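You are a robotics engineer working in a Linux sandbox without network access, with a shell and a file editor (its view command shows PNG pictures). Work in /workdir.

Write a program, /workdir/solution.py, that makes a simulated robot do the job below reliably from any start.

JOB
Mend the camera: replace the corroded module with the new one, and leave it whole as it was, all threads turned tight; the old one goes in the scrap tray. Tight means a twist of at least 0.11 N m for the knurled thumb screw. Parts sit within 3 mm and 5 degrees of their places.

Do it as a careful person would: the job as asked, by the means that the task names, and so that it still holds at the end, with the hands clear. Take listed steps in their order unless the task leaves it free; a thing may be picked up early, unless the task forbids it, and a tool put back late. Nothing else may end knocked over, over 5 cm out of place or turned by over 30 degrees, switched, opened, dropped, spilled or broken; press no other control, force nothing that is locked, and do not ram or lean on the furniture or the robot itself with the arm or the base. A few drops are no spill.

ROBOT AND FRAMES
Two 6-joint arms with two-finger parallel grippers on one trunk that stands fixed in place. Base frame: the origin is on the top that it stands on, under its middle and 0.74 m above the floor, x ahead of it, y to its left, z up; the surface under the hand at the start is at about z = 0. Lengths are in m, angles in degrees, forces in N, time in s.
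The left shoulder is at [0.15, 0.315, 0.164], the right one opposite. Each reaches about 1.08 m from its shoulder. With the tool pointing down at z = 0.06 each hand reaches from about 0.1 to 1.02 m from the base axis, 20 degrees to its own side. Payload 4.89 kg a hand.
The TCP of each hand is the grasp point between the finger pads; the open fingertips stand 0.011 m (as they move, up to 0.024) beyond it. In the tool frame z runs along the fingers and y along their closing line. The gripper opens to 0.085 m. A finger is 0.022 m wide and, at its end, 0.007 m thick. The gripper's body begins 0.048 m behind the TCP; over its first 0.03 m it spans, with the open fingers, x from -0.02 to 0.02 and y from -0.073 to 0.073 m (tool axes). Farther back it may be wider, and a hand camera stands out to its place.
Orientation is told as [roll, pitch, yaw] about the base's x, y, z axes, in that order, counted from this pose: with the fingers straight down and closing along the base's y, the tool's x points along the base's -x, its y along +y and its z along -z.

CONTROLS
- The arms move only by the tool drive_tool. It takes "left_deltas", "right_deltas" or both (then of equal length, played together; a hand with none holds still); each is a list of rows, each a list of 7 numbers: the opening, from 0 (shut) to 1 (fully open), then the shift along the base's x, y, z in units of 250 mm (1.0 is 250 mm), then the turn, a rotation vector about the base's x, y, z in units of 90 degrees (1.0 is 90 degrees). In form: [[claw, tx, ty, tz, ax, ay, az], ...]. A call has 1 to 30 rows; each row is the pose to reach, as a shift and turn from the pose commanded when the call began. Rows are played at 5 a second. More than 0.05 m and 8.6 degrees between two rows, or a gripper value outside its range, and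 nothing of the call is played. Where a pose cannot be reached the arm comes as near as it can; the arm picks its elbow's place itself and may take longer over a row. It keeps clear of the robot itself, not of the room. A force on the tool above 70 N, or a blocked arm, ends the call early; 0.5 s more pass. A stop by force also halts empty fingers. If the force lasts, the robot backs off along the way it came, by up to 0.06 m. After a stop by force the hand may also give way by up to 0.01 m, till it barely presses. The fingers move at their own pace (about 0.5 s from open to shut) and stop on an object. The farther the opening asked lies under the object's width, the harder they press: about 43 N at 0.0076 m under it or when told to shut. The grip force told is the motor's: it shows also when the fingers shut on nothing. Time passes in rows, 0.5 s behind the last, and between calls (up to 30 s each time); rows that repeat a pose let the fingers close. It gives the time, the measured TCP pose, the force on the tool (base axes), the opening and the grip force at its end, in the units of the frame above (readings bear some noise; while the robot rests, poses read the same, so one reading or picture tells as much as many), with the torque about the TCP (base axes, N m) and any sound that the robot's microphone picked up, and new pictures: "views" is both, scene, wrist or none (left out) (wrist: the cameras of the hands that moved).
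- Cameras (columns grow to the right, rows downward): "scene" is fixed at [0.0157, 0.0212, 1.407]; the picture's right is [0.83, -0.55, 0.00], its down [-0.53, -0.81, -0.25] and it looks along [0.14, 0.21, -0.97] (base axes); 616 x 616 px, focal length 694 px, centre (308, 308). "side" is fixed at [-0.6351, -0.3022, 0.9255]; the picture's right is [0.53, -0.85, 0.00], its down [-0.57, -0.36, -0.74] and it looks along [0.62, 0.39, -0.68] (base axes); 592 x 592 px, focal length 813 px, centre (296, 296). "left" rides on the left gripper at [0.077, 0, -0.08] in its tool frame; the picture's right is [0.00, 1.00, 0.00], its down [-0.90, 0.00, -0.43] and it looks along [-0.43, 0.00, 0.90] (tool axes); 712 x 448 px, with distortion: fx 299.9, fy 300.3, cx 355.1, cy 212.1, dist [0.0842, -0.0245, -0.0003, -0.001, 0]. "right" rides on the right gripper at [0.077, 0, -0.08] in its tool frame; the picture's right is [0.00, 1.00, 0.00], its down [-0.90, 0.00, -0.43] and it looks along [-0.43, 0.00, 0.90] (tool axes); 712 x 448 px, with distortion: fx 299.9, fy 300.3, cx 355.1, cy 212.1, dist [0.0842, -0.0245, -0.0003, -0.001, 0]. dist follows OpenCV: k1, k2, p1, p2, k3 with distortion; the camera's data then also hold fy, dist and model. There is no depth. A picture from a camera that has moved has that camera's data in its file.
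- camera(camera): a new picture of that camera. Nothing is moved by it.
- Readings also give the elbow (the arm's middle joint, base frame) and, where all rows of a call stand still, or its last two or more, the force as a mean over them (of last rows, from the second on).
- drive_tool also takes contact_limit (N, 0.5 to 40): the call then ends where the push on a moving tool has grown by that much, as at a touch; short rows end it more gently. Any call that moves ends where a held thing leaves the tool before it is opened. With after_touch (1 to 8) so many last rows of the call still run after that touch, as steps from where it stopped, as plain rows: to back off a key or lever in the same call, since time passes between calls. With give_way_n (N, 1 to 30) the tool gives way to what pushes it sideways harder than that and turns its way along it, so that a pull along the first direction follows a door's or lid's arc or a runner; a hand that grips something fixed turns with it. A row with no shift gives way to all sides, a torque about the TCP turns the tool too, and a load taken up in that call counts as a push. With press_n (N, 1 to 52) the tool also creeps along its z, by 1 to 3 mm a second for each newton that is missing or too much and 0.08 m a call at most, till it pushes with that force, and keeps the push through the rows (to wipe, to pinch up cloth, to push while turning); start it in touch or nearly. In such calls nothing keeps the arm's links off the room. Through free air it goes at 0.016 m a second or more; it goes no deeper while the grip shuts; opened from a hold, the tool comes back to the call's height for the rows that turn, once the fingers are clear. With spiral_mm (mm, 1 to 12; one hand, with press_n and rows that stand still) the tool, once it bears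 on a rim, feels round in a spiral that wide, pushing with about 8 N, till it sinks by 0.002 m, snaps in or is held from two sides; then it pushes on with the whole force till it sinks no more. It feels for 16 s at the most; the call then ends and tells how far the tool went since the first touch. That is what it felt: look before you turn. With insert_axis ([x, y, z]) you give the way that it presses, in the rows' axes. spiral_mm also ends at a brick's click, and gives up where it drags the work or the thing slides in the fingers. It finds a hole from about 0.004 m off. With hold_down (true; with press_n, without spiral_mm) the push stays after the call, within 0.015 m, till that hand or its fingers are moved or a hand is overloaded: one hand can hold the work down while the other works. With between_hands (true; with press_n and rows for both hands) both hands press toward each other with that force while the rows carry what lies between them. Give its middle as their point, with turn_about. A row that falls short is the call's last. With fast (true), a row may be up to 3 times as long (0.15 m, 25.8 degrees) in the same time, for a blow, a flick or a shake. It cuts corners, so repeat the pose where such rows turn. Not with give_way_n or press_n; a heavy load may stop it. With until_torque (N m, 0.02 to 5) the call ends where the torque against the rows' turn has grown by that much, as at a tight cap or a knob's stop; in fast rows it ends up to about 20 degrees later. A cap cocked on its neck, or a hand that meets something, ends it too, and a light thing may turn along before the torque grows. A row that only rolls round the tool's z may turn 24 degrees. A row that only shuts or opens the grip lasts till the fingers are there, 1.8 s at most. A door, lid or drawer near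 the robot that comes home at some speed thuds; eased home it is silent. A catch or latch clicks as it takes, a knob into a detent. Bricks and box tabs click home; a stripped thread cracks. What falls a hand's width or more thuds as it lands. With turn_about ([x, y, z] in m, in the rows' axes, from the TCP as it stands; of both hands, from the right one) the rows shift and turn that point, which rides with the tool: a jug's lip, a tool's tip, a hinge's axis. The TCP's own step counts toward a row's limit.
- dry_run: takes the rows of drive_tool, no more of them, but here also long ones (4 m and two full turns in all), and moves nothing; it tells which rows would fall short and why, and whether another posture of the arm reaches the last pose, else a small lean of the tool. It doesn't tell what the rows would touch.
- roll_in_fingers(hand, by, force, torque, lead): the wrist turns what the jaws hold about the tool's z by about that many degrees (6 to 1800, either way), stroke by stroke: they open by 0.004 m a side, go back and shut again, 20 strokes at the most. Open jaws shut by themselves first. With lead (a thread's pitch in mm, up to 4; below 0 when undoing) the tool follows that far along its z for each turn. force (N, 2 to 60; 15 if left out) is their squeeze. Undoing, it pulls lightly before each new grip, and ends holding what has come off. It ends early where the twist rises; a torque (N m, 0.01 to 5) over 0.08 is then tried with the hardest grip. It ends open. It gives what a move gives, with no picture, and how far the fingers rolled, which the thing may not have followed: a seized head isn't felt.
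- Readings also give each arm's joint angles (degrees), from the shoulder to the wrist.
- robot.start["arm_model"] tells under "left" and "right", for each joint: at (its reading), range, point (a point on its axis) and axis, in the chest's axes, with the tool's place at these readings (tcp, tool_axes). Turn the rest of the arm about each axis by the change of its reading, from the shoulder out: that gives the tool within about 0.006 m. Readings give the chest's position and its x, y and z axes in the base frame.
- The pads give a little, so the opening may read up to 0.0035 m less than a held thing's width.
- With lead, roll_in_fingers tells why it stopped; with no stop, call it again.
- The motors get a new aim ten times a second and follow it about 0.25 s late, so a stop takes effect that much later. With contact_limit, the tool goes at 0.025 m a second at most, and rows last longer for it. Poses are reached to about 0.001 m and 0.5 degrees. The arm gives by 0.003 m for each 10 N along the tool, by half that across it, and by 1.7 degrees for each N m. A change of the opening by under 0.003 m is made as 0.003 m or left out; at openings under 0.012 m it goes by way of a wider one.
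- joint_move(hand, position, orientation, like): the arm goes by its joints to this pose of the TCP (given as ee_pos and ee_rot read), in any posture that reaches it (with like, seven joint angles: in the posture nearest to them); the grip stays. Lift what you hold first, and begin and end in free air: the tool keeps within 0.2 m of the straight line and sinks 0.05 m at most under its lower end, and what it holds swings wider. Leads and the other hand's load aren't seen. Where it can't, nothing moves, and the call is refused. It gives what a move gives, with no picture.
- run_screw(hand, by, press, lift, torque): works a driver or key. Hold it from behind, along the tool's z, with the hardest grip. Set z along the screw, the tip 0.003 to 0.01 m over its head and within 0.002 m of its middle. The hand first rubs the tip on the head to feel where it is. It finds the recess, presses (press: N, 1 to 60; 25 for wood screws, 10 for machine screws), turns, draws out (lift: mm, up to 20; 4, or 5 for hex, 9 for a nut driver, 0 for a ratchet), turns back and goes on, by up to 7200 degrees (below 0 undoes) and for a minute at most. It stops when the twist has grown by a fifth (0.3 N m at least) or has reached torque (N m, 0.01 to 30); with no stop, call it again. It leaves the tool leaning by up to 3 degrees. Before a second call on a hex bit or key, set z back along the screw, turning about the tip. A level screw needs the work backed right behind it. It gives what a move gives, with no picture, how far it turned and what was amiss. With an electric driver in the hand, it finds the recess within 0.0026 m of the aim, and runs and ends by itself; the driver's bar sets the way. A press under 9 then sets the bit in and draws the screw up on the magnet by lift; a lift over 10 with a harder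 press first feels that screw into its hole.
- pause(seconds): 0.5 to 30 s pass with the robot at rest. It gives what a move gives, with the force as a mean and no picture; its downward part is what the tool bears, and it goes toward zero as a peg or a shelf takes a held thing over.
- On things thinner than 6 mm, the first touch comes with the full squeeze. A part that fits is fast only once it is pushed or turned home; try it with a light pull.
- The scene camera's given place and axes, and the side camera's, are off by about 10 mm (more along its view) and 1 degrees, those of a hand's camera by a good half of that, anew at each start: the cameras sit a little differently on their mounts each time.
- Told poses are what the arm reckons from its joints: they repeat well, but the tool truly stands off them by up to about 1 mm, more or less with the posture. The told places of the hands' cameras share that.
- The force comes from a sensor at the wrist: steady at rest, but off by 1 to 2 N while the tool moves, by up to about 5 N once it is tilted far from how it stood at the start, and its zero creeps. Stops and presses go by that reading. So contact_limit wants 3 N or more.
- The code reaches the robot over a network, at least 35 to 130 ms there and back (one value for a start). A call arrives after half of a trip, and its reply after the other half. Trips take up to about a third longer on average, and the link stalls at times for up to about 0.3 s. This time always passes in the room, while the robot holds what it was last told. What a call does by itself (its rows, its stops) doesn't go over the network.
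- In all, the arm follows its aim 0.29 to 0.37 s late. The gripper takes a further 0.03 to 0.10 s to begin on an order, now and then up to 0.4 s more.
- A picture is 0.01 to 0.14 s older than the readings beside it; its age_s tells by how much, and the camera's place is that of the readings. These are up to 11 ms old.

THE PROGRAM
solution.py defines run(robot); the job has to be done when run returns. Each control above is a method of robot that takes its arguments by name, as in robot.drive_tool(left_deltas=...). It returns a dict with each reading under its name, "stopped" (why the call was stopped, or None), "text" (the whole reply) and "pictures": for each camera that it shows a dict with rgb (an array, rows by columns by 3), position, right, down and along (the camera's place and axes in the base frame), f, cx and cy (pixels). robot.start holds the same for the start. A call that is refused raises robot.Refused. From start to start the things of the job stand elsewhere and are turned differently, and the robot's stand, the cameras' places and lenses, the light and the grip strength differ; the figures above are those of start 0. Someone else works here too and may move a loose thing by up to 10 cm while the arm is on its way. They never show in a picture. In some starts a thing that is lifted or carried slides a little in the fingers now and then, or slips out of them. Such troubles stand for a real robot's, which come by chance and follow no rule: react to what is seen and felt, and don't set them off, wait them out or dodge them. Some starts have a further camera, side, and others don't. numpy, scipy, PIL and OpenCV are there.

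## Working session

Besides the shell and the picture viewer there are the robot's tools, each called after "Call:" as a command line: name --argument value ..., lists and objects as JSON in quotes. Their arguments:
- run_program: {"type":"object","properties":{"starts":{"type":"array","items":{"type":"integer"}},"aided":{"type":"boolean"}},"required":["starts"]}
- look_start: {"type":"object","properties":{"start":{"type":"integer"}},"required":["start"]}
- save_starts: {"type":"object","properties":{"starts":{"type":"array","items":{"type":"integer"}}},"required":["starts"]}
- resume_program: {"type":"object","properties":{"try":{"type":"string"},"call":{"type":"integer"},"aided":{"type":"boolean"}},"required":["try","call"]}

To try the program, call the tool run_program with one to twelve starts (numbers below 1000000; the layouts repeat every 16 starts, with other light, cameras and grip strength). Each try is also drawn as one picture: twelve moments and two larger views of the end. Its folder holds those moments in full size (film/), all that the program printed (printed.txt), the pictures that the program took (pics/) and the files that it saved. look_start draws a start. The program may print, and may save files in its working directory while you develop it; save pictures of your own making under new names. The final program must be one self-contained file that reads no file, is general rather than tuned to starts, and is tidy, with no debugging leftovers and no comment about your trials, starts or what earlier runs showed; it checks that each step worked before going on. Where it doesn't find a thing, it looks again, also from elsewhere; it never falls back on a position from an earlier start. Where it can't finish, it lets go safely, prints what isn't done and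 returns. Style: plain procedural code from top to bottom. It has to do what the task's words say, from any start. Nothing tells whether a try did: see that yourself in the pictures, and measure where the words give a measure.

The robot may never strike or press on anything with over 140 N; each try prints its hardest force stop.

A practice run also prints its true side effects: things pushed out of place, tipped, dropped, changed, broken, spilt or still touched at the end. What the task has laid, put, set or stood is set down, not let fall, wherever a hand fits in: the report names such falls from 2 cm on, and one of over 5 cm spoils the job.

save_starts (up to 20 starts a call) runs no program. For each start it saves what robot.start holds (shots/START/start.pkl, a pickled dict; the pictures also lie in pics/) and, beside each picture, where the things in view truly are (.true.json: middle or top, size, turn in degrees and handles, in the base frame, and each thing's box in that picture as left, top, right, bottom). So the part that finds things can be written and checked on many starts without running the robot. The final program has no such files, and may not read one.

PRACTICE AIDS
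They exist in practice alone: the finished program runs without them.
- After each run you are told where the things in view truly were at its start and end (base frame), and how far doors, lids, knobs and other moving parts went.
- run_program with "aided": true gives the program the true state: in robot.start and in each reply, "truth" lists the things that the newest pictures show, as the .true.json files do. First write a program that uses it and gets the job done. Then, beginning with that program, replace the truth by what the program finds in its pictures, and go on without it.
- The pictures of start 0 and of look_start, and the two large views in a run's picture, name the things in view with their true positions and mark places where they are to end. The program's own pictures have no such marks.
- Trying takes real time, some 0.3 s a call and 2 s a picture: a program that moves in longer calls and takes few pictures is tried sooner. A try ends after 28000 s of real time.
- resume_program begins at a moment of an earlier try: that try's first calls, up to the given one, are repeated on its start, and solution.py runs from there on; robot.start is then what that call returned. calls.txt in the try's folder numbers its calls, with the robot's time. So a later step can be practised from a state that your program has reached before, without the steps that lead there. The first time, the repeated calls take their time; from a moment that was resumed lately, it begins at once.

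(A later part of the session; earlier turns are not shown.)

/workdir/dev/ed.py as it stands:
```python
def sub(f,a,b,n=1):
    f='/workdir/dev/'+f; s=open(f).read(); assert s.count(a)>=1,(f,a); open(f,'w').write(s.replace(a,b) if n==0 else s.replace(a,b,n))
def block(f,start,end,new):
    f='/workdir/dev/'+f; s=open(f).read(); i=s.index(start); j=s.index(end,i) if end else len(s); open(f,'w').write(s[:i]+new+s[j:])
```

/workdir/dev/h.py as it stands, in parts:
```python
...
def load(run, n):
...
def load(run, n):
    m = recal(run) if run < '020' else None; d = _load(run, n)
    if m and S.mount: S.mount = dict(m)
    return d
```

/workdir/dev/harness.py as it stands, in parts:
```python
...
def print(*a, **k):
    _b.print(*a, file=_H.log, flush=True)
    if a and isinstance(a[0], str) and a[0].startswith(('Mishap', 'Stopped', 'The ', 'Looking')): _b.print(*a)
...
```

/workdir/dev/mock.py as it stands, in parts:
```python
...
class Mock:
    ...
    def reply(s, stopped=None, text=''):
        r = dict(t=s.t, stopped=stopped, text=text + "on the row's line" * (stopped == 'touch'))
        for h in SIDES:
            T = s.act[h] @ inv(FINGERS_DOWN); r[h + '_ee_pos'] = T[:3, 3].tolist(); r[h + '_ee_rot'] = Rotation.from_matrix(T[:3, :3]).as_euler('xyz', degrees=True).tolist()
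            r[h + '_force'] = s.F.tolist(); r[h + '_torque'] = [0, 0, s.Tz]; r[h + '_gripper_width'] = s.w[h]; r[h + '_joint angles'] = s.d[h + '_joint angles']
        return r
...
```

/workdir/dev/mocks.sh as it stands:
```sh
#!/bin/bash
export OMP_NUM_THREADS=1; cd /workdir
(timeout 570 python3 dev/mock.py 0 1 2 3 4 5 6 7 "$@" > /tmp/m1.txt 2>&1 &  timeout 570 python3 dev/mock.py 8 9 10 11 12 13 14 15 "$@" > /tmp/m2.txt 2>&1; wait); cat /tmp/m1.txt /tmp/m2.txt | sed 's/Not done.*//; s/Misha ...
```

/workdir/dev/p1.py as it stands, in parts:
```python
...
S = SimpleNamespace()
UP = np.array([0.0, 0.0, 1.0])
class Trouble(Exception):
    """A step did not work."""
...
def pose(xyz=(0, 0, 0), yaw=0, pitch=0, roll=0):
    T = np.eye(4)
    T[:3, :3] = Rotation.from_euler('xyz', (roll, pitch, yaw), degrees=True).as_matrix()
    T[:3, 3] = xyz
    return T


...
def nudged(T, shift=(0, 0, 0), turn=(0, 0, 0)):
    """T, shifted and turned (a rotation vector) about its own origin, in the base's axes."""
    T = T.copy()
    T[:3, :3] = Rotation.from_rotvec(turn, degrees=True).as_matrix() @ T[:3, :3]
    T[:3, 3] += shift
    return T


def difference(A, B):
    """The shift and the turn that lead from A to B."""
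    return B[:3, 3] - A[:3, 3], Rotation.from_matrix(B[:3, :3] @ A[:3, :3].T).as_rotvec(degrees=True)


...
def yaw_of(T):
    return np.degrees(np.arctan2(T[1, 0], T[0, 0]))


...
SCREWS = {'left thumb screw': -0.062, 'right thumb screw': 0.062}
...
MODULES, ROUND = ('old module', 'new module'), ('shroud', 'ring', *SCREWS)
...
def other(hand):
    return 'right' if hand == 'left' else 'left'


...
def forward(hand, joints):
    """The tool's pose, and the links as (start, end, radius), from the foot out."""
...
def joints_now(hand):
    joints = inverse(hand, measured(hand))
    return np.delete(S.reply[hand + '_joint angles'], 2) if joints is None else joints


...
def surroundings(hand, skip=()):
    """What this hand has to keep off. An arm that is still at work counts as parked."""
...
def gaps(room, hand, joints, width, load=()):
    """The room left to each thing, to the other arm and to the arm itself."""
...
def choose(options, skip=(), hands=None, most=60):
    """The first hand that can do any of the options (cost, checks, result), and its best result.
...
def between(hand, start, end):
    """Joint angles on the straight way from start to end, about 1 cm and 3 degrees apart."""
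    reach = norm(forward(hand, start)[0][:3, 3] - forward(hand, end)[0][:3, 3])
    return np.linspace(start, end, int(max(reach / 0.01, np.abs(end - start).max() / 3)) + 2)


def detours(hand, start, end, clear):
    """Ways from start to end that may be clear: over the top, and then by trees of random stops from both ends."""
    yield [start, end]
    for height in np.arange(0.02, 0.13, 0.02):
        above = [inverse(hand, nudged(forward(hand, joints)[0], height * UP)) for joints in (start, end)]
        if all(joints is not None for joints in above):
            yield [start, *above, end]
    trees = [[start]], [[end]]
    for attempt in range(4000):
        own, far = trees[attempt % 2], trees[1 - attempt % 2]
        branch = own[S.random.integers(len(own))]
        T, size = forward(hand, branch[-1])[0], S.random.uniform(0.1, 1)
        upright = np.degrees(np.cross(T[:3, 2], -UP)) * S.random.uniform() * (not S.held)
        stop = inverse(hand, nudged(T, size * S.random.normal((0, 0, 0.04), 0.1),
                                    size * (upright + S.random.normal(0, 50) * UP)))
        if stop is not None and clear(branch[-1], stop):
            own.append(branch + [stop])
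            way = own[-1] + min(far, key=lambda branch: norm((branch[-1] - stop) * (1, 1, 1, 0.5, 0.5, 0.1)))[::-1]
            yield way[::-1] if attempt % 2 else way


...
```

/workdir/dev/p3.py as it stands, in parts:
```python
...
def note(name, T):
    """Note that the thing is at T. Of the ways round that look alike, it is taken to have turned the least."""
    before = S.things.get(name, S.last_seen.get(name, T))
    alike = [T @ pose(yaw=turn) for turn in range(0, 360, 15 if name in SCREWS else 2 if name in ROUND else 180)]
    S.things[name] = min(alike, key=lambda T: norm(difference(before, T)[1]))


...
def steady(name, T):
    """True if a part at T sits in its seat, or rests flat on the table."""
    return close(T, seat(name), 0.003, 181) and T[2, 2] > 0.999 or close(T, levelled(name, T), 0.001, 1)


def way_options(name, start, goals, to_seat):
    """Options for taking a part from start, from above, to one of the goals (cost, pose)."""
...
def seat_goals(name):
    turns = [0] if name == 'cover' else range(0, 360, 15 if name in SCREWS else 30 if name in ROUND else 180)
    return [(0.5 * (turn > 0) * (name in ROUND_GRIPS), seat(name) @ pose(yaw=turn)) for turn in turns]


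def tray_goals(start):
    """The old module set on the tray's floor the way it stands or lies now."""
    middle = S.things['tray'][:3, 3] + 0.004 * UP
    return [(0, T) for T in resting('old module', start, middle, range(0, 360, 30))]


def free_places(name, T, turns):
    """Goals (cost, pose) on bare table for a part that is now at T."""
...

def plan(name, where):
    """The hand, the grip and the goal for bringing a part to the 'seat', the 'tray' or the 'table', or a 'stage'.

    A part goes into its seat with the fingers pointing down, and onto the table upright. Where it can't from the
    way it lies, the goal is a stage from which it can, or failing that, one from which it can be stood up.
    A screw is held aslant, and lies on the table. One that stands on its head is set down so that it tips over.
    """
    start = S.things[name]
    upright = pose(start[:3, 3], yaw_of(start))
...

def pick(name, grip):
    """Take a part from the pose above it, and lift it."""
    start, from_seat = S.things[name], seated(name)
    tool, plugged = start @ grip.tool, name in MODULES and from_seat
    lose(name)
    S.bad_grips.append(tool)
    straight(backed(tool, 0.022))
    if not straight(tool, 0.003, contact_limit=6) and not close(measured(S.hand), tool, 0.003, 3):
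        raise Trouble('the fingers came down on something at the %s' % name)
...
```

```bash
cd /workdir && cat dev/mock.py && cat dev/harness.py && cat dev/loop.py dev/drops.py dev/h.py; nproc
```

```text
"""A kinematic stand-in for the robot, to try the program's logic offline.  mock.py START.. [slip=K] [move=K] [seed=N] [-v]"""
import sys, pickle, json, time, traceback
SRC = ''.join(open('/workdir/dev/p%d.py' % k).read() for k in (1, 2, 3))
exec(SRC)
np.set_printoptions(precision=3, suppress=True, linewidth=200)
RGB = {'table': (85, 105, 128), 'wood': (190, 150, 90), 'white': (190, 188, 180), 'dark': (42, 42, 40), 'metal': (160, 160, 160), 'steel': (150, 150, 148), 'green': (20, 75, 35), 'red': (160, 45, 45), 'rust': (110, 70, 35), 'any': (170, 165, 150), 'hollow': (16, 16, 15), None: (120, 120, 122)}
def layout(s):
    d = pickle.load(open('/workdir/shots/%d/start.pkl' % s, 'rb')); T = {}
    for c in d['pictures']:
        for t in json.load(open('/workdir/shots/%d/pics/000_%s.true.json' % (s, c)))['things']: T[t['name']] = t
    T.setdefault('leaflet', dict(centre=[-0.31, -0.02, 0], yaw=105))
    return d, T
class Refused(Exception): pass
class Mock:
    Refused = Refused
    def __init__(s, n, o):
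        d, T = layout(n); s.d, s.o, s.rng = d, o, np.random.default_rng(o.get('seed', 0) + n)
        flat = lambda t, z=0: pose((*t.get('centre', t.get('top'))[:2], z), t['yaw'])
        B = flat(T['dome cover']); s.B = B
        if (inv(B) @ flat(T['leaflet']))[1, 3] < 0: B = s.B = B @ pose(yaw=180)
        s.W = {k: B for k in ('table', 'board', 'holders', 'wall')}
        s.W.update({k: B @ pose((SCREWS.get(k, 0), 0, z)) for k, z in SEATS.items()})
        s.W.update({'tray': flat(T['scrap']), 'leaflet': flat(T['leaflet']), 'new module': flat(T['new module'], 0.015) @ pose(pitch=90), 'stand': np.eye(4)})
        if o.get('flip'): s.W['new module'] = s.W['new module'] @ pose(yaw=90)
        s.cmd = {h: pose(d[h + '_ee_pos'], *d[h + '_ee_rot'][::-1]) @ FINGERS_DOWN for h in SIDES}
        s.act = dict(s.cmd); s.w = {h: OPEN for h in SIDES}; s.held = None; s.und = {x: 0.0 for x in SCREWS}
        s.t = 0; s.calls = 0; s.F = np.zeros(3); s.Tz = 0; s.screw = None; s.picks = 0; s.warn = {}; s.plug = True; s.carried = 0; s.looks = 0
        s.start = dict(d); s.start['pictures'] = {c: d['pictures'][c] for c in d['pictures'] if c in ('scene', 'side')}
    def note(s, *a):
        if s.o.get('v'): print('    [mock]', *a)
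    def reply(s, stopped=None, text=''):
        r = dict(t=s.t, stopped=stopped, text=text + "on the row's line" * (stopped == 'touch'))
        for h in SIDES:
            T = s.act[h] @ inv(FINGERS_DOWN); r[h + '_ee_pos'] = T[:3, 3].tolist(); r[h + '_ee_rot'] = Rotation.from_matrix(T[:3, :3]).as_euler('xyz', degrees=True).tolist()
            r[h + '_force'] = s.F.tolist(); r[h + '_torque'] = [0, 0, s.Tz]; r[h + '_gripper_width'] = s.w[h]; r[h + '_joint angles'] = s.d[h + '_joint angles']
        return r
    def floor(s, name, T):
        p = (inv(s.B) @ T)[:3, 3]; low = corners_of(name, T)[:, 2].min() - T[2, 3]
        if name in SCREWS and T[2, 2] > 0.99:
            if np.hypot(p[0] - SCREWS[name], p[1]) < 0.002: return 0.042 + PITCH * max(s.und[name], 0) / 360
            if np.hypot(p[0] + 0.21 - 0.025 * np.sign(SCREWS[name]), p[1] + 0.033) < 0.002: return 0.018
        if np.hypot(*p[:2]) < 0.004 and T[2, 2] > 0.99:
            if name in MODULES and abs(wrapped(yaw_of(T) - yaw_of(s.B), 180)) > 8: return SEATS[name] + 0.008
            return SEATS[name]
        if abs(p[0]) < 0.1 and abs(p[1]) < 0.065: return 0.066 - low
        q = (inv(s.W['tray']) @ T)[:3, 3]
        for k in ('cover', 'shroud', 'ring', 'new module', 'old module'):
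            if k != name and norm((s.W[k] - T)[:2, 3]) < 0.03: return corners_of(k, s.W[k])[:, 2].max() - low
        return (0.004 if abs(q[0]) < 0.05 and abs(q[1]) < 0.035 else 0.025 if abs(q[0]) < 0.08 and abs(q[1]) < 0.065 else 0) - low
    def rest(s, name):
        T = s.W[name]; fall = T[2, 3] - s.floor(name, T); s.W[name] = nudged(T, -fall * UP)
        if fall > 0.02: s.warn['fall ' + name] = round(fall, 3)
    def spot(s, name, T, r):
        for _ in range(300):
            a = s.rng.uniform(0, 6.28); N = nudged(T, np.array([np.cos(a), np.sin(a), 0]) * s.rng.uniform(0.2, 1) * r * (1 + _ / 50), UP * s.rng.uniform(-1, 1) * s.o.get('turn', 0))
            N[2, 3] -= corners_of(name, N)[:, 2].min()
            P = corners_of(name, N) * (1, 1, 0) + 0.004 * UP
            if s.dist(np.c_[P, np.zeros(len(P))], (name, 'table')).min() > 0.012 and abs((inv(s.B) @ N)[1, 3] - 0.1) < 0.36: return N
        return T
    def dist(s, balls, skip):
        keep = S.things; S.things = {k: v for k, v in s.W.items() if k not in skip}; s.names = list(S.things)
        h = S.hand; room = surroundings(h); S.things = keep
        return distances(room, balls) + room.berths[:, None]
    def fingers(s, h, w):
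        T = s.act[h]
        if s.held and s.held[2] == h:
            if w > s.w[h]: name = s.held[0]; s.held = None; s.rest(name); s.note('released', name, (inv(s.B) @ s.W[name])[:3, 3])
            else: return
        s.screw = None
        if w < 0.016 and 'roll' in [f.name for f in traceback.extract_stack()] or 'undo_screw' in [f.name for f in traceback.extract_stack()] and w < 0.016:
            for x in SCREWS:
                if norm(apply(s.W[x], (0, 0, 0.0275)) - T[:3, 3]) < 0.007: s.screw, s.w[h] = x, 0.0165; return
        for name in SEATS:
            if norm((s.W[name] - T)[:3, 3]) < 0.06:
                for g in GRIPS[name]:
                    if w < g.width <= s.w[h] + 0.001 and close(s.W[name] @ g.tool, T, 0.006, 12):
                        s.w[h] = g.width; s.held = (name, inv(T) @ s.W[name], h); s.picks += 1; s.carried = 0; s.note('gripped', name); return
        s.w[h] = w
    def drive_tool(s, contact_limit=None, until_torque=None, press_n=None, spiral_mm=None, insert_axis=None, **k):
        (key, rows), = k.items(); h = key.split('_')[0]; T0, last = s.cmd[h], np.zeros(7); s.calls += 1; s.t += 0.6
        if not 1 <= len(rows) <= 30: raise Refused('rows %d' % len(rows))
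        for r in np.array(rows):
            step = (Rotation.from_rotvec(r[4:] * 90, degrees=True) * Rotation.from_rotvec(last[4:] * 90, degrees=True).inv()).as_rotvec(degrees=True)
            if not 0 <= r[0] <= 1 or norm(r[1:4] - last[1:4]) * 0.25 > 0.05 or norm(step) > (24 if norm(np.cross(step, T0[:3, 2])) < 0.5 else 8.6): raise Refused('row too long %s %s' % (r, last))
            last = r
        if s.o.get('move') == s.calls or s.o.get('moves') and s.rng.uniform() < s.o['moves'] / 1000:
            loose = [n for n in ('tray', 'new module', 'cover', 'shroud', 'ring', *SCREWS) if s.W[n][2, 3] < 0.022 and not (s.held and s.held[0] == n) and norm((s.W[n] - s.act[h])[:3, 3]) > 0.09
                     and not (n == 'tray' and norm((s.W[n] - s.W['old module'])[:2, 3]) < 0.06)]
            if loose: n = s.rng.choice(loose); s.W[n] = s.spot(n, s.W[n], 0.1); s.warn['moved %s %d' % (n, s.calls)] = 1; s.note('MOVED', n)
        if press_n:
            s.t += 12; name = s.held[0]; p = (inv(s.B) @ s.W[name])[:3, 3]
            return s.reply('spiral')
        for r in np.array(rows):
            s.t += 0.2; T = nudged(T0, r[1:4] * 0.25, r[4:] * 90); j = inverse(h, T)
            if j is None: s.warn['unreachable'] = s.calls; return s.reply(None, 'out of reach')
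            s.fingers(h, r[0] * OPEN); before = s.act[h]; s.cmd[h] = s.act[h] = T; s.F = np.zeros(3); s.Tz = 0
            if s.screw is not None:
                x = s.screw; s.und[x] = min(s.und[x] + difference(before, T)[1][2], 6.2 * 360); s.Tz = max(-s.und[x], 0) * 0.07 / 30; s.W[x] = s.B @ pose((SCREWS[x], 0, 0.042 + PITCH * max(s.und[x], 0) / 360))
                if s.und[x] < 6.1 * 360 and T[2, 3] > 0.0775 and contact_limit: return s.reply('touch')
                if until_torque and s.Tz > until_torque: return s.reply('torque')
            if s.held and s.held[2] == h:
                name = s.held[0]; P = T @ s.held[1]; z = s.floor(name, P); over = z - P[2, 3]
                fast = (name in MODULES and abs(s.W[name][2, 3] - 0.045) < 1e-4 and abs(z - 0.045) < 1e-4 and over > -0.005) or (name in SCREWS and s.und[name] < 6.1 * 360)
                if over > 0 or fast:
                    s.act[h] = nudged(T, over * UP); s.F = over * 3300 * UP; P = s.act[h] @ s.held[1]
                s.carried += norm((P - s.W[name])[:3, 3]); s.W[name] = P
                if contact_limit and abs(s.F[2]) > contact_limit: s.cmd[h] = nudged(s.act[h], -0.0005 * UP * np.sign(s.F[2])); s.F = np.sign(s.F) * 1.5; return s.reply('touch')
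                if abs(s.F[2]) > 70: s.warn['force'] = s.calls; s.cmd[h] = s.act[h]; return s.reply('force')
                if s.o.get('slip') == s.picks and s.carried > s.o.get('after', 150) / 1000 and not s.warn.get('slipped'):
                    s.warn['slipped'] = name; s.held = None; s.w[h] = r[0] * OPEN
                    R = resting(name, P, P[:3, 3] * (1, 1, 0), [0])[0] if name not in (*MODULES, *SCREWS) else pose(P[:3, 3], s.rng.uniform(0, 360)) @ RESTS[name][s.rng.integers(len(RESTS[name]))]
                    s.W[name] = s.spot(name, R, 0.04); s.note('SLIPPED', name)
                if s.o.get('slide') == s.picks and s.carried > 0.1 and not s.warn.get('slid'):
                    s.warn['slid'] = name; s.held = (name, pose((s.rng.choice([-1, 1]) * 0.006, 0, 0.003)) @ s.held[1], h)
            if not s.held and contact_limit and 0.06 < s.w[h] < 0.07 and close(s.W['cover'], s.B @ pose((0, 0, 0.034)), 0.004, 181) and apply(T, (0, 0, fingertips(s.w[h])))[2] < 0.0415: s.cmd[h] = s.act[h] = before; return s.reply('touch')
            balls = np.vstack(arm_balls(h, j, s.w[h])[3:])
            g = s.dist(balls, [s.held[0]] if s.held else []).min(1)
            for n, v in zip(s.names, g):
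                if v < -0.0025 and not (n in ('cover', *SCREWS) and s.w[h] < 0.04):
                    if contact_limit: s.cmd[h] = s.act[h] = before; return s.reply('touch')
                    s.warn['hit ' + n] = (s.calls, round(v, 3))
        return s.reply(None, 'snap' * bool(s.held and s.held[0] == 'new module' and abs(s.W['new module'][2, 3] - 0.045) < 1e-4 and s.F[2] > 0))
    def camera(s, camera):
        s.calls += 1; s.looks += 1; s.t += 0.1; p = dict(s.d['pictures'][camera]); p.pop('dist', None)
        if camera in SIDES:
            C = s.act[camera] @ np.array([[0, -0.9024, -0.431, 0.077], [1, 0, 0, 0], [0, -0.431, 0.9024, -0.08], [0, 0, 0, 1]])
            p.update(position=C[:3, 3], right=C[:3, 0], down=C[:3, 1], along=C[:3, 2])
        told = np.eye(4); told[:3] = np.c_[p['right'], p['down'], p['along'], p['position']]
        H, Wd = p['rgb'].shape[:2]; K = np.array([[2 * p['f'], 0, 2 * p['cx'] + 0.5], [0, 2 * p.get('fy', p['f']), 2 * p['cy'] + 0.5], [0, 0, 1]])
        v = SimpleNamespace(camera='x', told=told @ pose((0.004, -0.006, 0.005), 0.5, 0.4, -0.3), K=K, blank=np.zeros((2 * H, 2 * Wd), bool))
        im = np.full((2 * H, 2 * Wd, 3), 150, np.uint8)
        for n in sorted([k for k in s.W if k != 'wall'], key=lambda n: 1 if s.held and s.held[0] == n else 0.001 if n in ('leaflet', 'stand') else corners_of(n, s.W[n])[:, 2].max() - 0.02 * (n in MODULES)):
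            sh, box = paint(v, MODELS[n], s.W[n], 0); m = sh >= 0
            im[box][m] = np.array([RGB[x.colour] if n != 'ring' else [(16, 62, 28), (22, 80, 38), (25, 35, 40), (25, 35, 40)][k] for k, x in enumerate(MODELS[n])] + [(70, 88, 108)], np.uint8)[sh[m]]
            if n == 'ring' and apply(inv(s.W[n]), eye(v)[:3, 3])[2] > 0.01:
                for a in range(0, 360, 30):
                    sh, box = paint(v, [disc('any', 4, 9.6, 10.5, x=13, frame=pose(yaw=a))], s.W[n], 0); im[box][sh >= 0] = (120, 90, 130)
        p['rgb'] = cv2.resize(im, (Wd, H), interpolation=cv2.INTER_AREA)
        if s.o.get('save'): cv2.imwrite('/tmp/mock%03d.png' % s.looks, p['rgb'][..., ::-1])
        return dict(pictures={camera: p})
if __name__ == '__main__':
    o = {a.split('=')[0]: int(a.split('=')[1]) for a in sys.argv[1:] if '=' in a}; o['v'] = '-v' in sys.argv
    import builtins
    for n in [int(a) for a in sys.argv[1:] if a.isdigit()]:
        out = []
        def print(*a): out.append(' '.join(map(str, a))); o['v'] and builtins.print(*a)
        plans = []
        if '_plan' not in globals(): _plan = plan
        def plan(*a):
            r = _plan(*a); plans.append('%s:%s%d' % (a[0][:3], r[0][0], r[1].lean) + ('e' if r[1].width == 0.042 else '')); return r
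        if '_locate' not in globals(): _locate = locate
        def locate(name, *a):
            r = _locate(name, *a); d = difference(m.W[name], r[1] if r[1] is not None else np.eye(4))
            o['v'] and builtins.print('    LOCATE', name, '%.2f' % r[0], 'err', d[0] * 1000, d[1], 'true', (inv(m.B) @ m.W[name])[:3, 3]); return r
        if '_check_hold' not in globals(): _check_hold = check_hold
        def check_hold(view, finely):
            a = difference(m.W[S.held.name], held_pose()); _check_hold(view, finely); d = difference(m.W[S.held.name], held_pose())
            o['v'] and builtins.print('    HOLD', S.held.name, finely, 'err', a[0] * 1000, a[1], '->', d[0] * 1000, d[1])
        if '_fitted' not in globals(): _fitted = fitted
        def fitted(name, *a):
            r = _fitted(name, *a); d = difference(m.W[name], r[1])
            o['v'] and builtins.print('    FIT', name, '%.2f' % r[0], 'err', d[0] * 1000, d[1], 'pic', m.looks); return r
        vars(S).clear(); m = Mock(n, o); t = time.time()
        try: run(m)
        except Exception: out.append('CRASH ' + ' '.join(traceback.format_exc()[-400:].split()))
        ok = all(close(m.W[k], m.B @ pose((SCREWS.get(k, 0), 0, SEATS[k])), 0.004, 181) for k in SEATS if k != 'old module') and norm((m.W['tray'] - m.W['old module'])[:2, 3]) < 0.04 and max(m.und.values()) < -50 and not m.held
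        builtins.print(n, 'OK' if ok else 'FAIL', 't=%d calls=%d looks=%d cpu=%d' % (m.t, m.calls, m.looks, time.time() - t), ' '.join(p for p in plans if p[-2:] not in ('l0', 'r0') or p[4] != S.hands[0][0]), m.warn or '', *[l for l in out if not l.startswith(('Done', 'The '))], flush=True)


# ======== practice harness (never part of the final file)
import pickle as _pk, time as _tm, traceback as _tb
_DROPS = {}
_H = SimpleNamespace(held=None, when=None, drops=0, step_drops=0, n=0, truth={}, all=[], calls=0, log=open('log.txt', 'w'))
import builtins as _b
def print(*a, **k):
    _b.print(*a, file=_H.log, flush=True)
    if a and isinstance(a[0], str) and a[0].startswith(('Mishap', 'Stopped', 'The ', 'Looking')): _b.print(*a)
def _fmt(T):
    return '%s z(%s) y%.1f' % (np.round(T[:3, 3] * 1000, 1), np.round(T[:3, 2], 3), yaw_of(T))
class _Proxy:
    def __init__(s, r): s.r = r; s.start = r.start; s.Refused = r.Refused
    def camera(s, camera):
        r = s.r.camera(camera=camera); _H.n += 1; _H.calls += 1
        _H.truth = {}; _H.all = r.get('truth') or []
        for t in r.get('truth') or []: _H.truth.setdefault(t['name'], t)
        st = {k: v for k, v in vars(S).items() if k not in ('robot', 'first_views', 'reply', 'held')}
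        st['held'] = dict(vars(S.held)) if S.held else None
        st['reply'] = {k: v for k, v in S.reply.items() if k not in ('pictures', 'truth')}
        who = [f.name for f in _tb.extract_stack() if f.name not in ('wrap', '<lambda>')][-6:-2]
        _pk.dump(dict(pic=r['pictures'][camera], cam=camera, S=st, truth=r.get('truth'), who=who), open('v%03d.pkl' % _H.n, 'wb'))
        print('  c%d pic v%03d' % (_H.calls, _H.n), camera, who[-2:])
        return r
    def drive_tool(s, **k):
        h = S.hand; names = [f.name for f in _tb.extract_stack()]
        if S.held is not None and S.held is not _H.held:
            _H.held = S.held; _H.when = _H.rng.choice(['lift', 'go', 'lower'], p=[.35, .4, .25]) if _H.rng.random() < _DROPS.get(S.held.name, 0) and _H.drops < _DROPS.get('most', 4) and _H.step_drops < 1 else None
        stage = 'lift' if names[-5:-3] == ['pick', 'straight'] else 'go' if 'carry_to' in names else 'lower' if 'lower' in names else None
        if S.held is not None and _H.when and stage == _H.when:
            rows = k[h + '_deltas']; at = int(_H.rng.integers(max(len(rows) - 1, 1))); grip = rows[0][0]; _H.when = None; _H.drops += 1; _H.step_drops += 1
            k[h + '_deltas'] = [list(x) if i < at else [min((S.held.width + 0.007) / OPEN, 1)] + list(x[1:]) for i, x in enumerate(rows[:at + 2])]
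            s.r.drive_tool(**k); _H.calls += 1
            r = s.r.drive_tool(**{h + '_deltas': [[grip, 0, 0, 0, 0, 0, 0]] * 2}); r = dict(r); r['stopped'] = 'emulated'
            _b.print('  DROP', S.held.name, stage); print('  DROP', S.held.name, stage, at, len(rows), 'board xyz', np.round((inv(S.things['board']) @ pose(r[h + '_ee_pos']))[:3, 3] * 1000))
        else: r = s.r.drive_tool(**k)
        _H.calls += 1
        std = ('t:', 'left_', 'right_', 'chest', 'left joints', 'right joints', 'stops so far')
        ex = [l.split('; the commanded')[0][:230] for l in r['text'].split('\n') if not l.startswith(std)]
        who = [f.name for f in _tb.extract_stack() if f.name not in ('play', 'follow', 'drive_tool', 'wrap')][-3:]
        print('   c%d %.0f %s' % (_H.calls, r['t'], h[0]), '>'.join(who), len(k[h + '_deltas']), r[h + '_ee_pos'], r[h + '_ee_rot'], 'F', r[h + '_force'], 'Tz', r[h + '_torque'][2], 'w', r[h + '_gripper_width'], ' | '.join(ex))
        return r
_NAMES = {'cover': ('dome cover', 0.0275), 'shroud': ('lens shroud', 0.018), 'ring': ('infrared lamp ring', 0.005), 'old module': ('corroded module', 0), 'new module': ('new module', 0), 'tray': ('scrap', 0.004), 'leaflet': ('leaflet', 0.133), **{n: ('knurled thumb screw', 0.0005) for n in SCREWS}}
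def _err(name, T):
    t = min([t for t in _H.all if t['name'] == _NAMES[name][0]], key=lambda t: norm(T[:3, 3] - t.get('centre', t.get('top'))), default=None)
    if not t: return 'no truth'
    return 'err %s truth %s yaw %s tilt %s' % (np.round((apply(T, (0, 0, _NAMES[name][1])) - t.get('centre', t.get('top'))) * 1000, 1), t.get('centre'), t['yaw'], t.get('tilt'))
def _watch(name, after):
    f = globals()[name]
    def wrap(*a, **k):
        t = _tm.process_time(); r = f(*a, **k); after(r, a, _tm.process_time() - t); return r
    globals()[name] = wrap
_watch('fitted', lambda r, a, t: print('  FIT', a[0], 'like %.2f' % r[0], _fmt(r[1]), 'moved', np.round(difference(a[2], r[1])[0] * 1000, 1), np.round(difference(a[2], r[1])[1], 1), _err(a[0], r[1])))
_watch('refine', lambda r, a, t: len(a) > 4 and a[4] and print('  CAL', len(a[0]), 'share %.2f' % r[1], _fmt(r[0]), [np.round(x * k, 2) for x, k in zip(difference(np.eye(4), S.mount.get(S.hand, np.eye(4))), (1000, 1))], _err('cover', r[0] @ pose((0, 0, .034))), '%.1fs' % t))
_watch('survey_table', lambda r, a, t: print('  TABLE', '%.1fs' % t, *['\n     %s %s %s' % (n, _fmt(S.things[n]), _err(n, S.things[n])) for n in ('leaflet', 'tray', 'new module') if n in S.things]))
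_watch('plan', lambda r, a, t: print('  PLAN', a, r[0], 'lean', r[1].lean, 'w', r[1].width, r[3], 'board xy', np.round((inv(S.things['board']) @ r[2])[:3, 3] * 1000), '%.1fs' % t))
_watch('locate', lambda r, a, t: print('  LOCATE none') if r[1] is None else print('  LOCATE', a[0], 'sure %.2f' % r[0], _fmt(r[1]), 'tilt %.0f' % np.degrees(np.arccos(np.clip(r[1][2, 2], -1, 1))), 'board', np.round((inv(S.things['board']) @ r[1])[:3, 3] * 1000), _err(a[0], r[1]), '%.1fs' % t))
_check_hold = check_hold
def check_hold(view, finely):
    before = held_pose(); _check_hold(view, finely); d = difference(before, held_pose())
    print('  HOLD', S.held.name, finely, np.round(d[0] * 1000, 1), np.round(d[1], 1), 'was', _err(S.held.name, before).split(' truth')[0], 'now', _err(S.held.name, held_pose()), 'own yaw %.1f' % yaw_of(held_pose()))
_watch('ease_in', lambda r, a, t: print('  EASED %.1f' % (r * 1000)))
_watch('plug_in', lambda r, a, t: print('  PLUGGED %.1f' % (r * 1000)))
_watch('press_cover', lambda r, a, t: print('  PRESSED %.1f' % (1000 * apply(measured(S.hand), (0, 0, fingertips(opening())))[2] - 42)))
_watch('route', lambda r, a, t: t > 1 and print('  ROUTE', len(r), '%.1fs' % t))
_watch('feel_screw', lambda r, a, t: print('  FELT', _fmt(S.things['board'])))
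_watch('swing_round', lambda r, a, t: print('  SWING', r[0], len(r[1])))
_run, _attempt, _job, _begin = run, attempt, job, begin
_H.step = 0
def attempt(action, *a):
    r = _attempt(action, *a); _H.step += 1; _H.step_drops = 0
    st = {k: v for k, v in vars(S).items() if k not in ('robot', 'first_views', 'reply')}
    _pk.dump((st, _H.step, _H.calls, _H.n), open('s%02d.pkl' % _H.step, 'wb')); print('  STEP', _H.step, 'call', _H.calls)
    return r
def job():
    return _job()[_H.step:]
def begin(robot):
    if '_RESUME' not in globals(): return _begin(robot)
    import base64, zlib
    st, _H.step, _H.calls, _H.n = min((_pk.loads(zlib.decompress(base64.b64decode(x))) for x in _RESUME), key=lambda e: sum(norm(e[0]['aim'][h][:3, 3] - robot.start[h + '_ee_pos']) for h in SIDES))
    robot.start.setdefault('pictures', {})
    vars(S).update(_DEFAULTS); vars(S).update(st); S.robot, S.reply = robot, robot.start
_DEFAULTS = {'bad_grips': [], 'snapped': False}
def run(robot):
    _H.rng = np.random.default_rng(int(robot.start['pictures']['scene']['rgb'].sum()) if robot.start.get('pictures') else 1)
    _run(_Proxy(robot))
_DROPS = {'left thumb screw': 1, 'right thumb screw': 1, 'most': 99}
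_job0 = _job
def _job():
    steps = _job0()[:5]
    for k in range(1):
        for where in ('seat', 'table'):
            steps += [('%s %s' % (where, name), bring, name, where) for name in SCREWS]
    return steps
_DROPS = {'cover': 0.3, 'shroud': 0.4, 'ring': 0.4, 'old module': 0.5, 'new module': 0.35, 'most': 5}
"""offline helpers: load a saved picture + state"""
import sys, pickle, glob, time, json
exec(open('/workdir/dev/p1.py').read() + open('/workdir/dev/p2.py').read() + open('/workdir/dev/p3.py').read())
np.set_printoptions(precision=3, suppress=True, linewidth=200)
def load(run, n):
    d = pickle.load(open(glob.glob('/workdir/runs/%s/**/v%03d.pkl' % (run, n), recursive=True)[0], 'rb'))
    for k in list(vars(S)): delattr(S, k)
    for k, v in d['S'].items(): setattr(S, k, v)
    S.held = SimpleNamespace(**S.held) if S.held else None; S.caution = getattr(S, 'caution', 0); S.bad_grips = getattr(S, 'bad_grips', [])
    d['view'] = view_of(d['pic'], d['cam'])
    d['T'] = {}
    for t in d['truth'] or []: d['T'].setdefault(t['name'], t)
    return d
PAL = np.array([(60,90,140),(200,150,80),(255,255,255),(40,40,40),(150,150,150),(0,200,0),(255,0,0),(160,80,0),(255,0,255),(0,0,0)], np.uint8)
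def outline(view, items, scale=1, box=None):
    im = np.clip(view.rgb, 0, 255).astype(np.uint8)
    x0, y0, x1, y1 = box or (0, 0, im.shape[1], im.shape[0])
    im = cv2.resize(np.ascontiguousarray(im[y0:y1, x0:x1]), None, fx=scale, fy=scale, interpolation=cv2.INTER_CUBIC)
    for solids, T, col in items:
        for s in solids:
            P = apply(inv(eye(view)) @ T, s.points)
            if P[:, 2].min() < 0.01: continue
            h = cv2.convexHull(pixels(view, P).astype(np.float32))[:, 0]
            cv2.polylines(im, [np.round(((h - (x0, y0) + 0.5) * scale - 0.5) * 16).astype(np.int32)], True, col, 1, cv2.LINE_AA, 4)
    return im
def box_round(view, p, r):
    c = pixels(view, apply(inv(eye(view)), np.array([p], float)))[0].astype(int)
    H, W = view.blank.shape
    x0, y0 = int(np.clip(c[0] - r, 0, W - 2 * r)), int(np.clip(c[1] - r, 0, H - 2 * r))
    return x0, y0, x0 + 2 * r, y0 + 2 * r
def classes(view, box, scale, names=('table', 'metal', 'dark', 'green')):
    x0, y0, x1, y1 = box
    s = {n: view.suits[COLOURS.index(n)][y0:y1, x0:x1].astype(np.float32)[..., None] for n in COLOURS[:-2]}
    im = s['table'] * (0, 0, 160) + s['metal'] * (110, 110, 0) + s['dark'] * (140, 0, 0) + s['green'] * (0, 255, 0) + s['rust'] * (0, 90, 90)
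    return cv2.resize(np.clip(im, 0, 255).astype(np.uint8), None, fx=scale, fy=scale, interpolation=cv2.INTER_NEAREST)
def sheet(ims, cols, out='/tmp/o.png'):
    h, w = max(i.shape[0] for i in ims), max(i.shape[1] for i in ims)
    big = np.zeros((h * ((len(ims) + cols - 1) // cols), w * cols, 3), np.uint8)
    for k, i in enumerate(ims): big[k // cols * h:k // cols * h + i.shape[0], k % cols * w:k % cols * w + i.shape[1]] = i
    cv2.imwrite(out, big[..., ::-1])
_load, _CAL = load, {}
def recal(run, verbose=False):
    """the mount of the near hand's camera, fitted anew with the present models"""
    if run not in _CAL:
        views = []
        for n in range(1, 12):
            d = _load(run, n)
            if 'survey_board' not in d['who']: break
            views.append(d['view']); t = d['T'].get('dome cover') or t
        _load(run, len(views) + 1); S.things = {k: v for k, v in S.things.items()}; old = S.things['board']
        names, solids = assembly(); backs = [backdrop(v, names) for v in views]
        T, share = refine(backs, solids, old, FLAT, [old] * len(backs))
        _CAL[run] = dict(S.mount)
        if verbose:
            felt = pickle.load(open('/workdir/runs/%s/s05.pkl' % run, 'rb'))[0]['boards'][views[0].camera]
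            print(run, len(views), 'share %.2f' % share, 'old-felt', np.round((old - felt)[:2, 3] * 1000, 1), 'new-felt', np.round((T - felt)[:2, 3] * 1000, 1), '%.2f' % difference(felt, T)[1][2], 'truth-felt', np.round((t['centre'] - felt[:3, 3])[:2] * 1000, 1))
    return _CAL[run]
def load(run, n):
    m = recal(run) if run < '020' else None; d = _load(run, n)
    if m and S.mount: S.mount = dict(m)
    return d
2
```

```bash
cd /workdir && time W=230 dev/mocks.sh
```

```text
0 OK t=810 calls=415 looks=54 cpu=20 lef:l45 rig:l45 new:l65 new:l7 lef:l45 rig:l45 {'hit board': (222, (-0.007))}
1 OK t=804 calls=408 looks=55 cpu=21 lef:r45 rig:r45 new:r90 new:r60 new:r7 lef:r45 rig:r45 {'hit board': (227, (-0.007))}
2 OK t=966 calls=485 looks=69 cpu=26 lef:l45 rig:l45 new:l50 new:l14 lef:l55 lef:l45 lef:l45 rig:l45 {'hit board': (257, (-0.007))}
3 OK t=839 calls=420 looks=58 cpu=23 lef:r45 rig:r45 new:r90e new:r45 new:r7 lef:r55 rig:r45 {'hit board': (230, (-0.007))}
4 OK t=815 calls=404 looks=54 cpu=19 lef:r45 rig:r45 new:r60 new:r7 lef:r45 rig:r45 {'hit board': (215, (-0.007))}
5 OK t=797 calls=408 looks=54 cpu=18 lef:r45 rig:r45 new:r40 new:r7 lef:r45 rig:r55 {'hit board': (217, (-0.007))}
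6 OK t=773 calls=406 looks=51 cpu=18 lef:r45 rig:r45 new:r45 new:r7 lef:r45 rig:r45 {'hit board': (221, (-0.007))}
7 OK t=813 calls=411 looks=58 cpu=24 lef:r45 rig:r45 new:r75 new:r45 new:r7 lef:r45 rig:r45 {'hit board': (227, (-0.007))}
8 OK t=767 calls=396 looks=51 cpu=19 lef:r45 rig:r45 new:r45 new:r7 lef:r45 rig:r45 {'hit board': (214, (-0.007))}
9 OK t=770 calls=392 looks=51 cpu=18 lef:r45 rig:r45 new:r45 new:r14 lef:r45 rig:r45 {'hit board': (212, (-0.007))}
10 OK t=834 calls=434 looks=61 cpu=24 lef:r45 lef:r45 rig:r45 new:r90e new:r60 new:r7 lef:r45 rig:r45 {'force': 72, 'hit board': (249, (-0.007))} M:the right arm was held up on its way
11 OK t=795 calls=412 looks=55 cpu=22 lef:l45 rig:l45 new:l90 new:l40 new:l7 lef:l45 rig:l55 {'hit board': (234, (-0.007))}
12 OK t=754 calls=389 looks=51 cpu=18 lef:l45 rig:l45 new:l60 new:l7 lef:l45 rig:l45 {'hit board': (210, (-0.007))}
13 OK t=895 calls=463 looks=59 cpu=21 lef:l45 rig:l55 new:l60 new:l7 new:l7 lef:l45 rig:l55 {'hit board': (286, (-0.007))} M:the new module does not go into its place
14 OK t=817 calls=418 looks=54 cpu=20 lef:r45 rig:r45 rig:r45 new:r60 new:r7 lef:r45 rig:r45 {'force': 117, 'hit board': (234, (-0.007))} M:the right arm was held up on its way
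15 FAIL t=694 calls=340 looks=45 cpu=175 lef:r45 rig:r45 new:l65 new:l65 new:l0 new:r45 new:r14  M:there is no clear way for the right arm M:there is no clear way for the right arm M:there is no clear way for the right arm M:there
real	5m20.432s
user	8m10.996s
sys	0m1.332s
```

```bash
cd /workdir && cat > /tmp/dbg15.py <<'EOF'
import sys
src = open('/workdir/dev/mock.py').read()
src = src.replace("if __name__ == '__main__':", '''
_route = route
def route(hand, start, end, width, load):
    try: return _route(hand, start, end, width, load)
    except Trouble:
        st = {k: v for k, v in vars(S).items() if k not in ('robot', 'first_views')}
        st['reply'] = {k: v for k, v in S.reply.items() if k != 'pictures'}
        pickle.dump((st, hand, start, end, width, load), open('/tmp/route.pkl', 'wb'))
        traceback.print_stack(); sys.exit()
if __name__ == '__main__':''')
exec(src)
EOF
OMP_NUM_THREADS=1 python3 /tmp/dbg15.py 15 -v 2>&1 | grep -v '^    FIT' | tail -45 | cut -c1-200
```

```text
  File "<string>", line 173, in <module>
  File "<string>", line 1768, in run
  File "<string>", line 1745, in attempt
  File "<string>", line 1696, in bring
  File "<string>", line 1650, in shift_part
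  File "<string>", line 1530, in carry_to
  File "<string>", line 808, in go
  File "<string>", line 149, in route
Done: find the camera
Done: find the new module
Done: find the tray
    [mock] gripped left thumb screw
    HOLD left thumb screw False err [ 0.07  -0.059 -0.049] [0.029 0.    0.   ] -> [ 0.07  -0.059 -0.049] [0.029 0.    0.   ]
    [mock] released left thumb screw [-0.023 -0.123  0.008]
Done: take off the left thumb screw
    [mock] gripped right thumb screw
    HOLD right thumb screw False err [ 0.07   0.059 -0.014] [0.029 0.    0.   ] -> [ 0.07   0.059 -0.014] [0.029 0.    0.   ]
    [mock] released right thumb screw [-0.023 -0.183  0.008]
Done: take off the right thumb screw
    [mock] gripped cover
    HOLD cover False err [-0.059 -0.017 -0.   ] [-0.     0.     0.029] -> [-0.059 -0.017 -0.   ] [-0.     0.     0.029]
    [mock] released cover [ 0.297 -0.143  0.   ]
Done: take off the cover
    [mock] gripped shroud
    HOLD shroud False err [ 0.054 -0.03  -0.   ] [ 0.    -0.     0.029] -> [ 0.054 -0.03  -0.   ] [ 0.    -0.     0.029]
    [mock] released shroud [-0.043  0.137  0.   ]
Done: take off the shroud
    [mock] gripped ring
    HOLD ring False err [-0.03  -0.054  0.   ] [0.    0.    0.029] -> [-0.03  -0.054  0.   ] [0.    0.    0.029]
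    [mock] released ring [0.017 0.157 0.   ]
Done: take off the ring
    [mock] gripped old module
    HOLD old module False err [-0.015 -0.06  -0.   ] [0.    0.    0.029] -> [-0.015 -0.06  -0.   ] [0.    0.    0.029]
    [mock] released old module [ 0.13  -0.174  0.025]
Done: scrap the old module
    [mock] gripped new module
    HOLD new module False err [-0.011 -0.024 -0.396] [-0.051  0.024  0.   ] -> [-0.011 -0.024 -0.396] [-0.051  0.024  0.   ]
    [mock] released new module [0.357 0.137 0.021]
    [mock] gripped new module
    HOLD new module False err [ 0.269 -0.144 -0.004] [-0.051  0.024 -0.049] -> [ 0.269 -0.144 -0.004] [-0.051  0.024 -0.049]
    [mock] released new module [0.317 0.097 0.021]
    [mock] gripped new module
    HOLD new module False err [ 0.282 -0.052 -0.004] [-0.056 -0.005  0.024] -> [ 0.282 -0.052 -0.004] [-0.056 -0.005  0.024]
    [mock] released new module [0.277 0.137 0.021]
    [mock] gripped new module
```

```bash
cd /workdir && cat > /tmp/r.py <<'EOF'
exec(open('/workdir/dev/h.py').read())
st, hand, start, end, width, load_ = pickle.load(open('/tmp/route.pkl', 'rb'))
vars(S).update(st)
print(hand, S.hand, S.hands, S.held and S.held.name, start, end)
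for k, v in S.things.items(): print(k, (inv(S.things['board']) @ v)[:3, 3], v[:3, 3], round(yaw_of(v)))
room = surroundings(hand)
names = list(S.things) + ['arm', 'own', 'own2']
for j in (start, end):
    g = gaps(room, hand, j, width, load_)
    print(forward(hand, j)[0].round(3)[:3]); print({n: round(x, 3) for n, x in zip(names, g) if x < 0.05})
print(S.parked, joints_now('left'))
for j in between(hand, start, end)[::4]:
    g = gaps(room, hand, j, width, load_); print(j.round(0), names[g.argmin()], g.min().round(3))
EOF
python3 /tmp/r.py
```

```text
right right ['right', 'left'] new module [ 93.406  23.452  93.107 102.565  90.407  -1.634] [ 53.56  -31.311 145.081 105.34   78.782  52.701]
stand [0.15  0.032 0.   ] [0. 0. 0.] 0
table [-0.  0.  0.] [ 0.032 -0.15   0.   ] 90
wall [-0.  0.  0.] [ 0.032 -0.15   0.   ] 90
board [-0.  0.  0.] [ 0.032 -0.15   0.   ] 90
holders [-0.  0.  0.] [ 0.032 -0.15   0.   ] 90
leaflet [0.131 0.339 0.   ] [-0.307 -0.02   0.   ] 105
tray [ 0.13  -0.174  0.   ] [ 0.206 -0.02   0.   ] 63
left thumb screw [-0.023 -0.123  0.008] [ 0.155 -0.173  0.008] 90
right thumb screw [-0.023 -0.183  0.008] [ 0.215 -0.173  0.008] -90
cover [ 0.297 -0.143  0.   ] [0.175 0.147 0.   ] 0
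shroud [-0.043  0.137  0.   ] [-0.105 -0.193  0.   ] 135
ring [0.017 0.157 0.   ] [-0.125 -0.133  0.   ] 45
old module [ 0.13  -0.174  0.025] [ 0.206 -0.02   0.025] 60
[[ 0.086 -0.996  0.021 -0.105]
 [-0.966 -0.089 -0.241  0.129]
 [ 0.242 -0.    -0.97   0.12 ]]
{'stand': np.float64(0.012), 'arm': np.float64(0.024)}
[[-0.97  -0.001 -0.242  0.034]
 [-0.     1.    -0.    -0.15 ]
 [ 0.242 -0.    -0.97   0.12 ]]
{'stand': np.float64(0.027), 'board': np.float64(0.047)}
{'left': array([33.509, 13.768, 65.185, 78.953, 90.   , 33.509]), 'right': array([-162.511,  -21.743,   97.999,   76.255,   90.   ,  -22.511])} [33.509 13.767 65.191 78.958 90.    33.509]
[ 93.  23.  93. 103.  90.  -2.] stand 0.012
[ 88.  17. 100. 103.  89.   5.] stand -0.029
[ 83.  10. 106. 103.  88.  12.] stand -0.037
[ 78.   3. 113. 104.  86.  19.] stand -0.018
[ 73.  -4. 119. 104.  85.  26.] stand -0.021
[ 69. -11. 126. 104.  83.  32.] stand -0.006
[ 64. -18. 132. 105.  82.  39.] stand 0.018
[ 59. -24. 139. 105.  80.  46.] stand 0.027
[ 54. -31. 145. 105.  79.  53.] stand 0.027
```

```bash
cd /workdir && OMP_NUM_THREADS=1 python3 dev/mock.py 13 -v 2>&1 | awk '/scrap the old/,/fit the new/' | cut -c1-200; OMP_NUM_THREADS=1 python3 dev/mock.py 13 -v 2>&1 | awk '/find the camera/,/find the tray/' | cut -c1-200
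```

```text
Done: scrap the old module
    FIT new module 0.94 err [-0.292  0.208  0.   ] [-17.229 -88.336  -0.057] pic 27
    FIT new module 0.95 err [0.073 0.389 0.   ] [-17.126 -88.356   0.048] pic 28
    [mock] gripped new module
    HOLD new module False err [ 0.001 -0.002 -0.396] [-0.03  -0.061 90.   ] -> [ 0.001 -0.002 -0.396] [-0.03  -0.061 90.   ]
    [mock] released new module [ 0.26  -0.149  0.021]
    FIT new module 0.97 err [-0.323 -0.109 -0.004] [-0.03  -0.061 89.899] pic 30
    FIT new module 0.97 err [ 0.18  -0.332 -0.004] [-0.03  -0.061 90.136] pic 31
    FIT new module 0.97 err [ 0.372  0.121 -0.004] [-0.03  -0.061 89.957] pic 32
    [mock] gripped new module
    HOLD new module False err [-0.273  0.281 -0.004] [ 0.068  0.    89.957] -> [-0.273  0.281 -0.004] [ 0.068  0.    89.957]
Mishap: the new module does not go into its place
    HOLD new module False err [-0.273  0.281 -0.004] [  0.067   0.068 179.957] -> [-0.273  0.281 -0.004] [  0.067   0.068 179.957]
    [mock] released new module [ 0.26  -0.12   0.021]
    FIT new module 0.97 err [ 0.122  0.348 -0.004] [  0.092  -0.025 179.958] pic 35
    FIT new module 0.97 err [ 0.384 -0.098 -0.004] [  -0.092    0.025 -179.927] pic 36
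    [mock] gripped new module
    HOLD new module False err [-0.283  0.278 -0.004] [   0.067   -0.068 -179.927] -> [-0.283  0.278 -0.004] [   0.067   -0.068 -179.927]
    [mock] released new module [-0.     0.     0.045]
    FIT new module 0.97 err [-0.273  0.261  0.   ] [   0.068   -0.067 -179.79 ] pic 38
Done: fit the new module
Done: find the camera
    FIT new module 0.89 err [-10.197  -5.417   0.   ] [-0.     0.    -0.177] pic 8
    FIT new module 0.71 err [147.214 -43.826   0.   ] [ -0.     -0.    129.648] pic 8
    FIT new module 0.58 err [  59.495 -101.116    0.   ] [ -0.     -0.    -33.588] pic 8
    FIT new module 0.95 err [-0.363  0.166 -0.   ] [-0.    -0.     0.209] pic 9
    LOCATE new module 0.96 err [-0.23  -0.138  0.687] [-16.613 -88.597  -0.331] true [ 0.142 -0.139  0.015]
Done: find the new module
    FIT tray 0.99 err [-0.041  0.314  0.   ] [  0.      0.    179.932] pic 13
Done: find the tray
```

```bash
cd /workdir && cat dev/ed.py && cat > /tmp/e.py <<'EOF'
exec(open('/workdir/dev/ed.py').read())
sub('p1.py', " * S.random.uniform() * (not S.held)", " * S.random.uniform()")
sub('p3.py', """    alike = [T @ pose(yaw=turn) for turn in range(0, 360, 15 if name in SCREWS else 2 if name in ROUND else 180)]
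    S.things[name] = min(alike, key=lambda T: norm(difference(before, T)[1]))""",
"""    step = 2 if name in ROUND else 90 if name in MODULES and before[:3, 2] @ T[:3, 2] > 0.97 else 180
    alike = [T @ pose(yaw=turn) for turn in range(0, 360, 15 if name in SCREWS else step)]
    S.things[name] = min(alike, key=lambda T: norm(difference(before, T)[1]))""")
block('p3.py', "def plan(name, where):", "def pick(name, grip):", '''def stages(name, rest, goals, to_seat, hands):
    """Goals on the table, in this attitude, from which one of the hands can go on to one of these goals."""
    return list(islice((stage for stage in free_places(name, rest, range(0, 360, 30))
                        if choose(way_options(name, stage[1], goals, to_seat), (name,), hands, 1)[1]), 24))


def ways(name, where):
    """Ways to move a part on, the better first: the hands, their goals, and whether that is 'where' or a 'stage'.

    A part goes into its seat with the fingers pointing down, and onto the table upright. Where it can't from the
    way it lies, the goal is a stage from which it can, or failing that, one from which it can be stood up.
    A screw is held aslant, and lies on the table. One that stands on its head is set down so that it tips over.
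    """
    start = S.things[name]
    upright = pose(start[:3, 3], yaw_of(start))
    lying = start if start[2, 2] > -0.7 else start @ pose(pitch=90)
    if name in SCREWS:
        upright = lying = upright @ pose(pitch=-90)
    if name in SCREWS and start[2, 2] < -0.7:
        yield S.hands, [(cost, nudged(goal @ pose(pitch=-30), 0.009 * UP))
                        for cost, goal in free_places(name, lying, range(0, 360, 30))], 'stage'
    if where == 'seat':
        for hand in S.hands:
            if steady(name, start):
                yield [hand], seat_goals(name), where
            last_stages = stages(name, upright, seat_goals(name), True, [hand])
            yield [hand], last_stages, 'stage'
            first_stages = stages(name, lying, last_stages, False, [hand])
            yield [hand], first_stages, 'stage'
            yield [other(hand)], last_stages, 'stage'
            yield [other(hand)], first_stages, 'stage'
        return
    turns = (0, 45, -45, 90, -90) if min(start[2, 2], upright[2, 2]) > 0.9 else range(0, 360, 30)
    goals = tray_goals(start) if where == 'tray' else free_places(name, upright, turns)
    yield S.hands, goals, where
    yield S.hands, stages(name, upright if where == 'tray' else lying, goals, False, S.hands), 'stage'


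def plan(name, where):
    """The hand, the grip, the goal and its kind for the next move of a part."""
    for hands, goals, target in ways(name, where):
        hand, found = choose(way_options(name, S.things[name], goals, target == 'seat'), (name,), hands)
        if found:
            return (hand, *found, target)
    raise Trouble('there is no room to move the %s' % name)


''')
EOF
python3 /tmp/e.py && grep -n "^def pick" -B4 dev/p3.py; for s in 0 1; do OMP_NUM_THREADS=1 python3 dev/mock.py 15 13 seed=$s | sed 's/np.float64//g' | cut -c1-260 & done; wait
```

```text
def sub(f,a,b,n=1):
    f='/workdir/dev/'+f; s=open(f).read(); assert s.count(a)>=1,(f,a); open(f,'w').write(s.replace(a,b) if n==0 else s.replace(a,b,n))
def block(f,start,end,new):
    f='/workdir/dev/'+f; s=open(f).read(); i=s.index(start); j=s.index(end,i) if end else len(s); open(f,'w').write(s[:i]+new+s[j:])
747-            return (hand, *found, target)
748-    raise Trouble('there is no room to move the %s' % name)
749-
750-
751:def pick(name, grip):
15 FAIL t=596 calls=286 looks=35 cpu=173 lef:r45 rig:r45 new:l60 new:l60 new:r7  Mishap: there is no clear way for the right arm Mishap: there is no clear way for the right arm Mishap: there is no clear way for the right arm Mishap: there is no clear way for t
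13 OK t=895 calls=463 looks=59 cpu=26 lef:l45 rig:l55 new:l60 new:l7 new:l7 lef:l45 rig:l55 {'hit board': (286, (-0.007))} Mishap: the new module does not go into its place
15 FAIL t=596 calls=286 looks=35 cpu=175 lef:r45 rig:r45 new:l60 new:l60 new:r7  Mishap: there is no clear way for the right arm Mishap: there is no clear way for the right arm Mishap: there is no clear way for the right arm Mishap: there is no clear way for t
13 OK t=895 calls=463 looks=59 cpu=26 lef:l45 rig:l55 new:l60 new:l7 new:l7 lef:l45 rig:l55 {'hit board': (286, (-0.007))} Mishap: the new module does not go into its place
```

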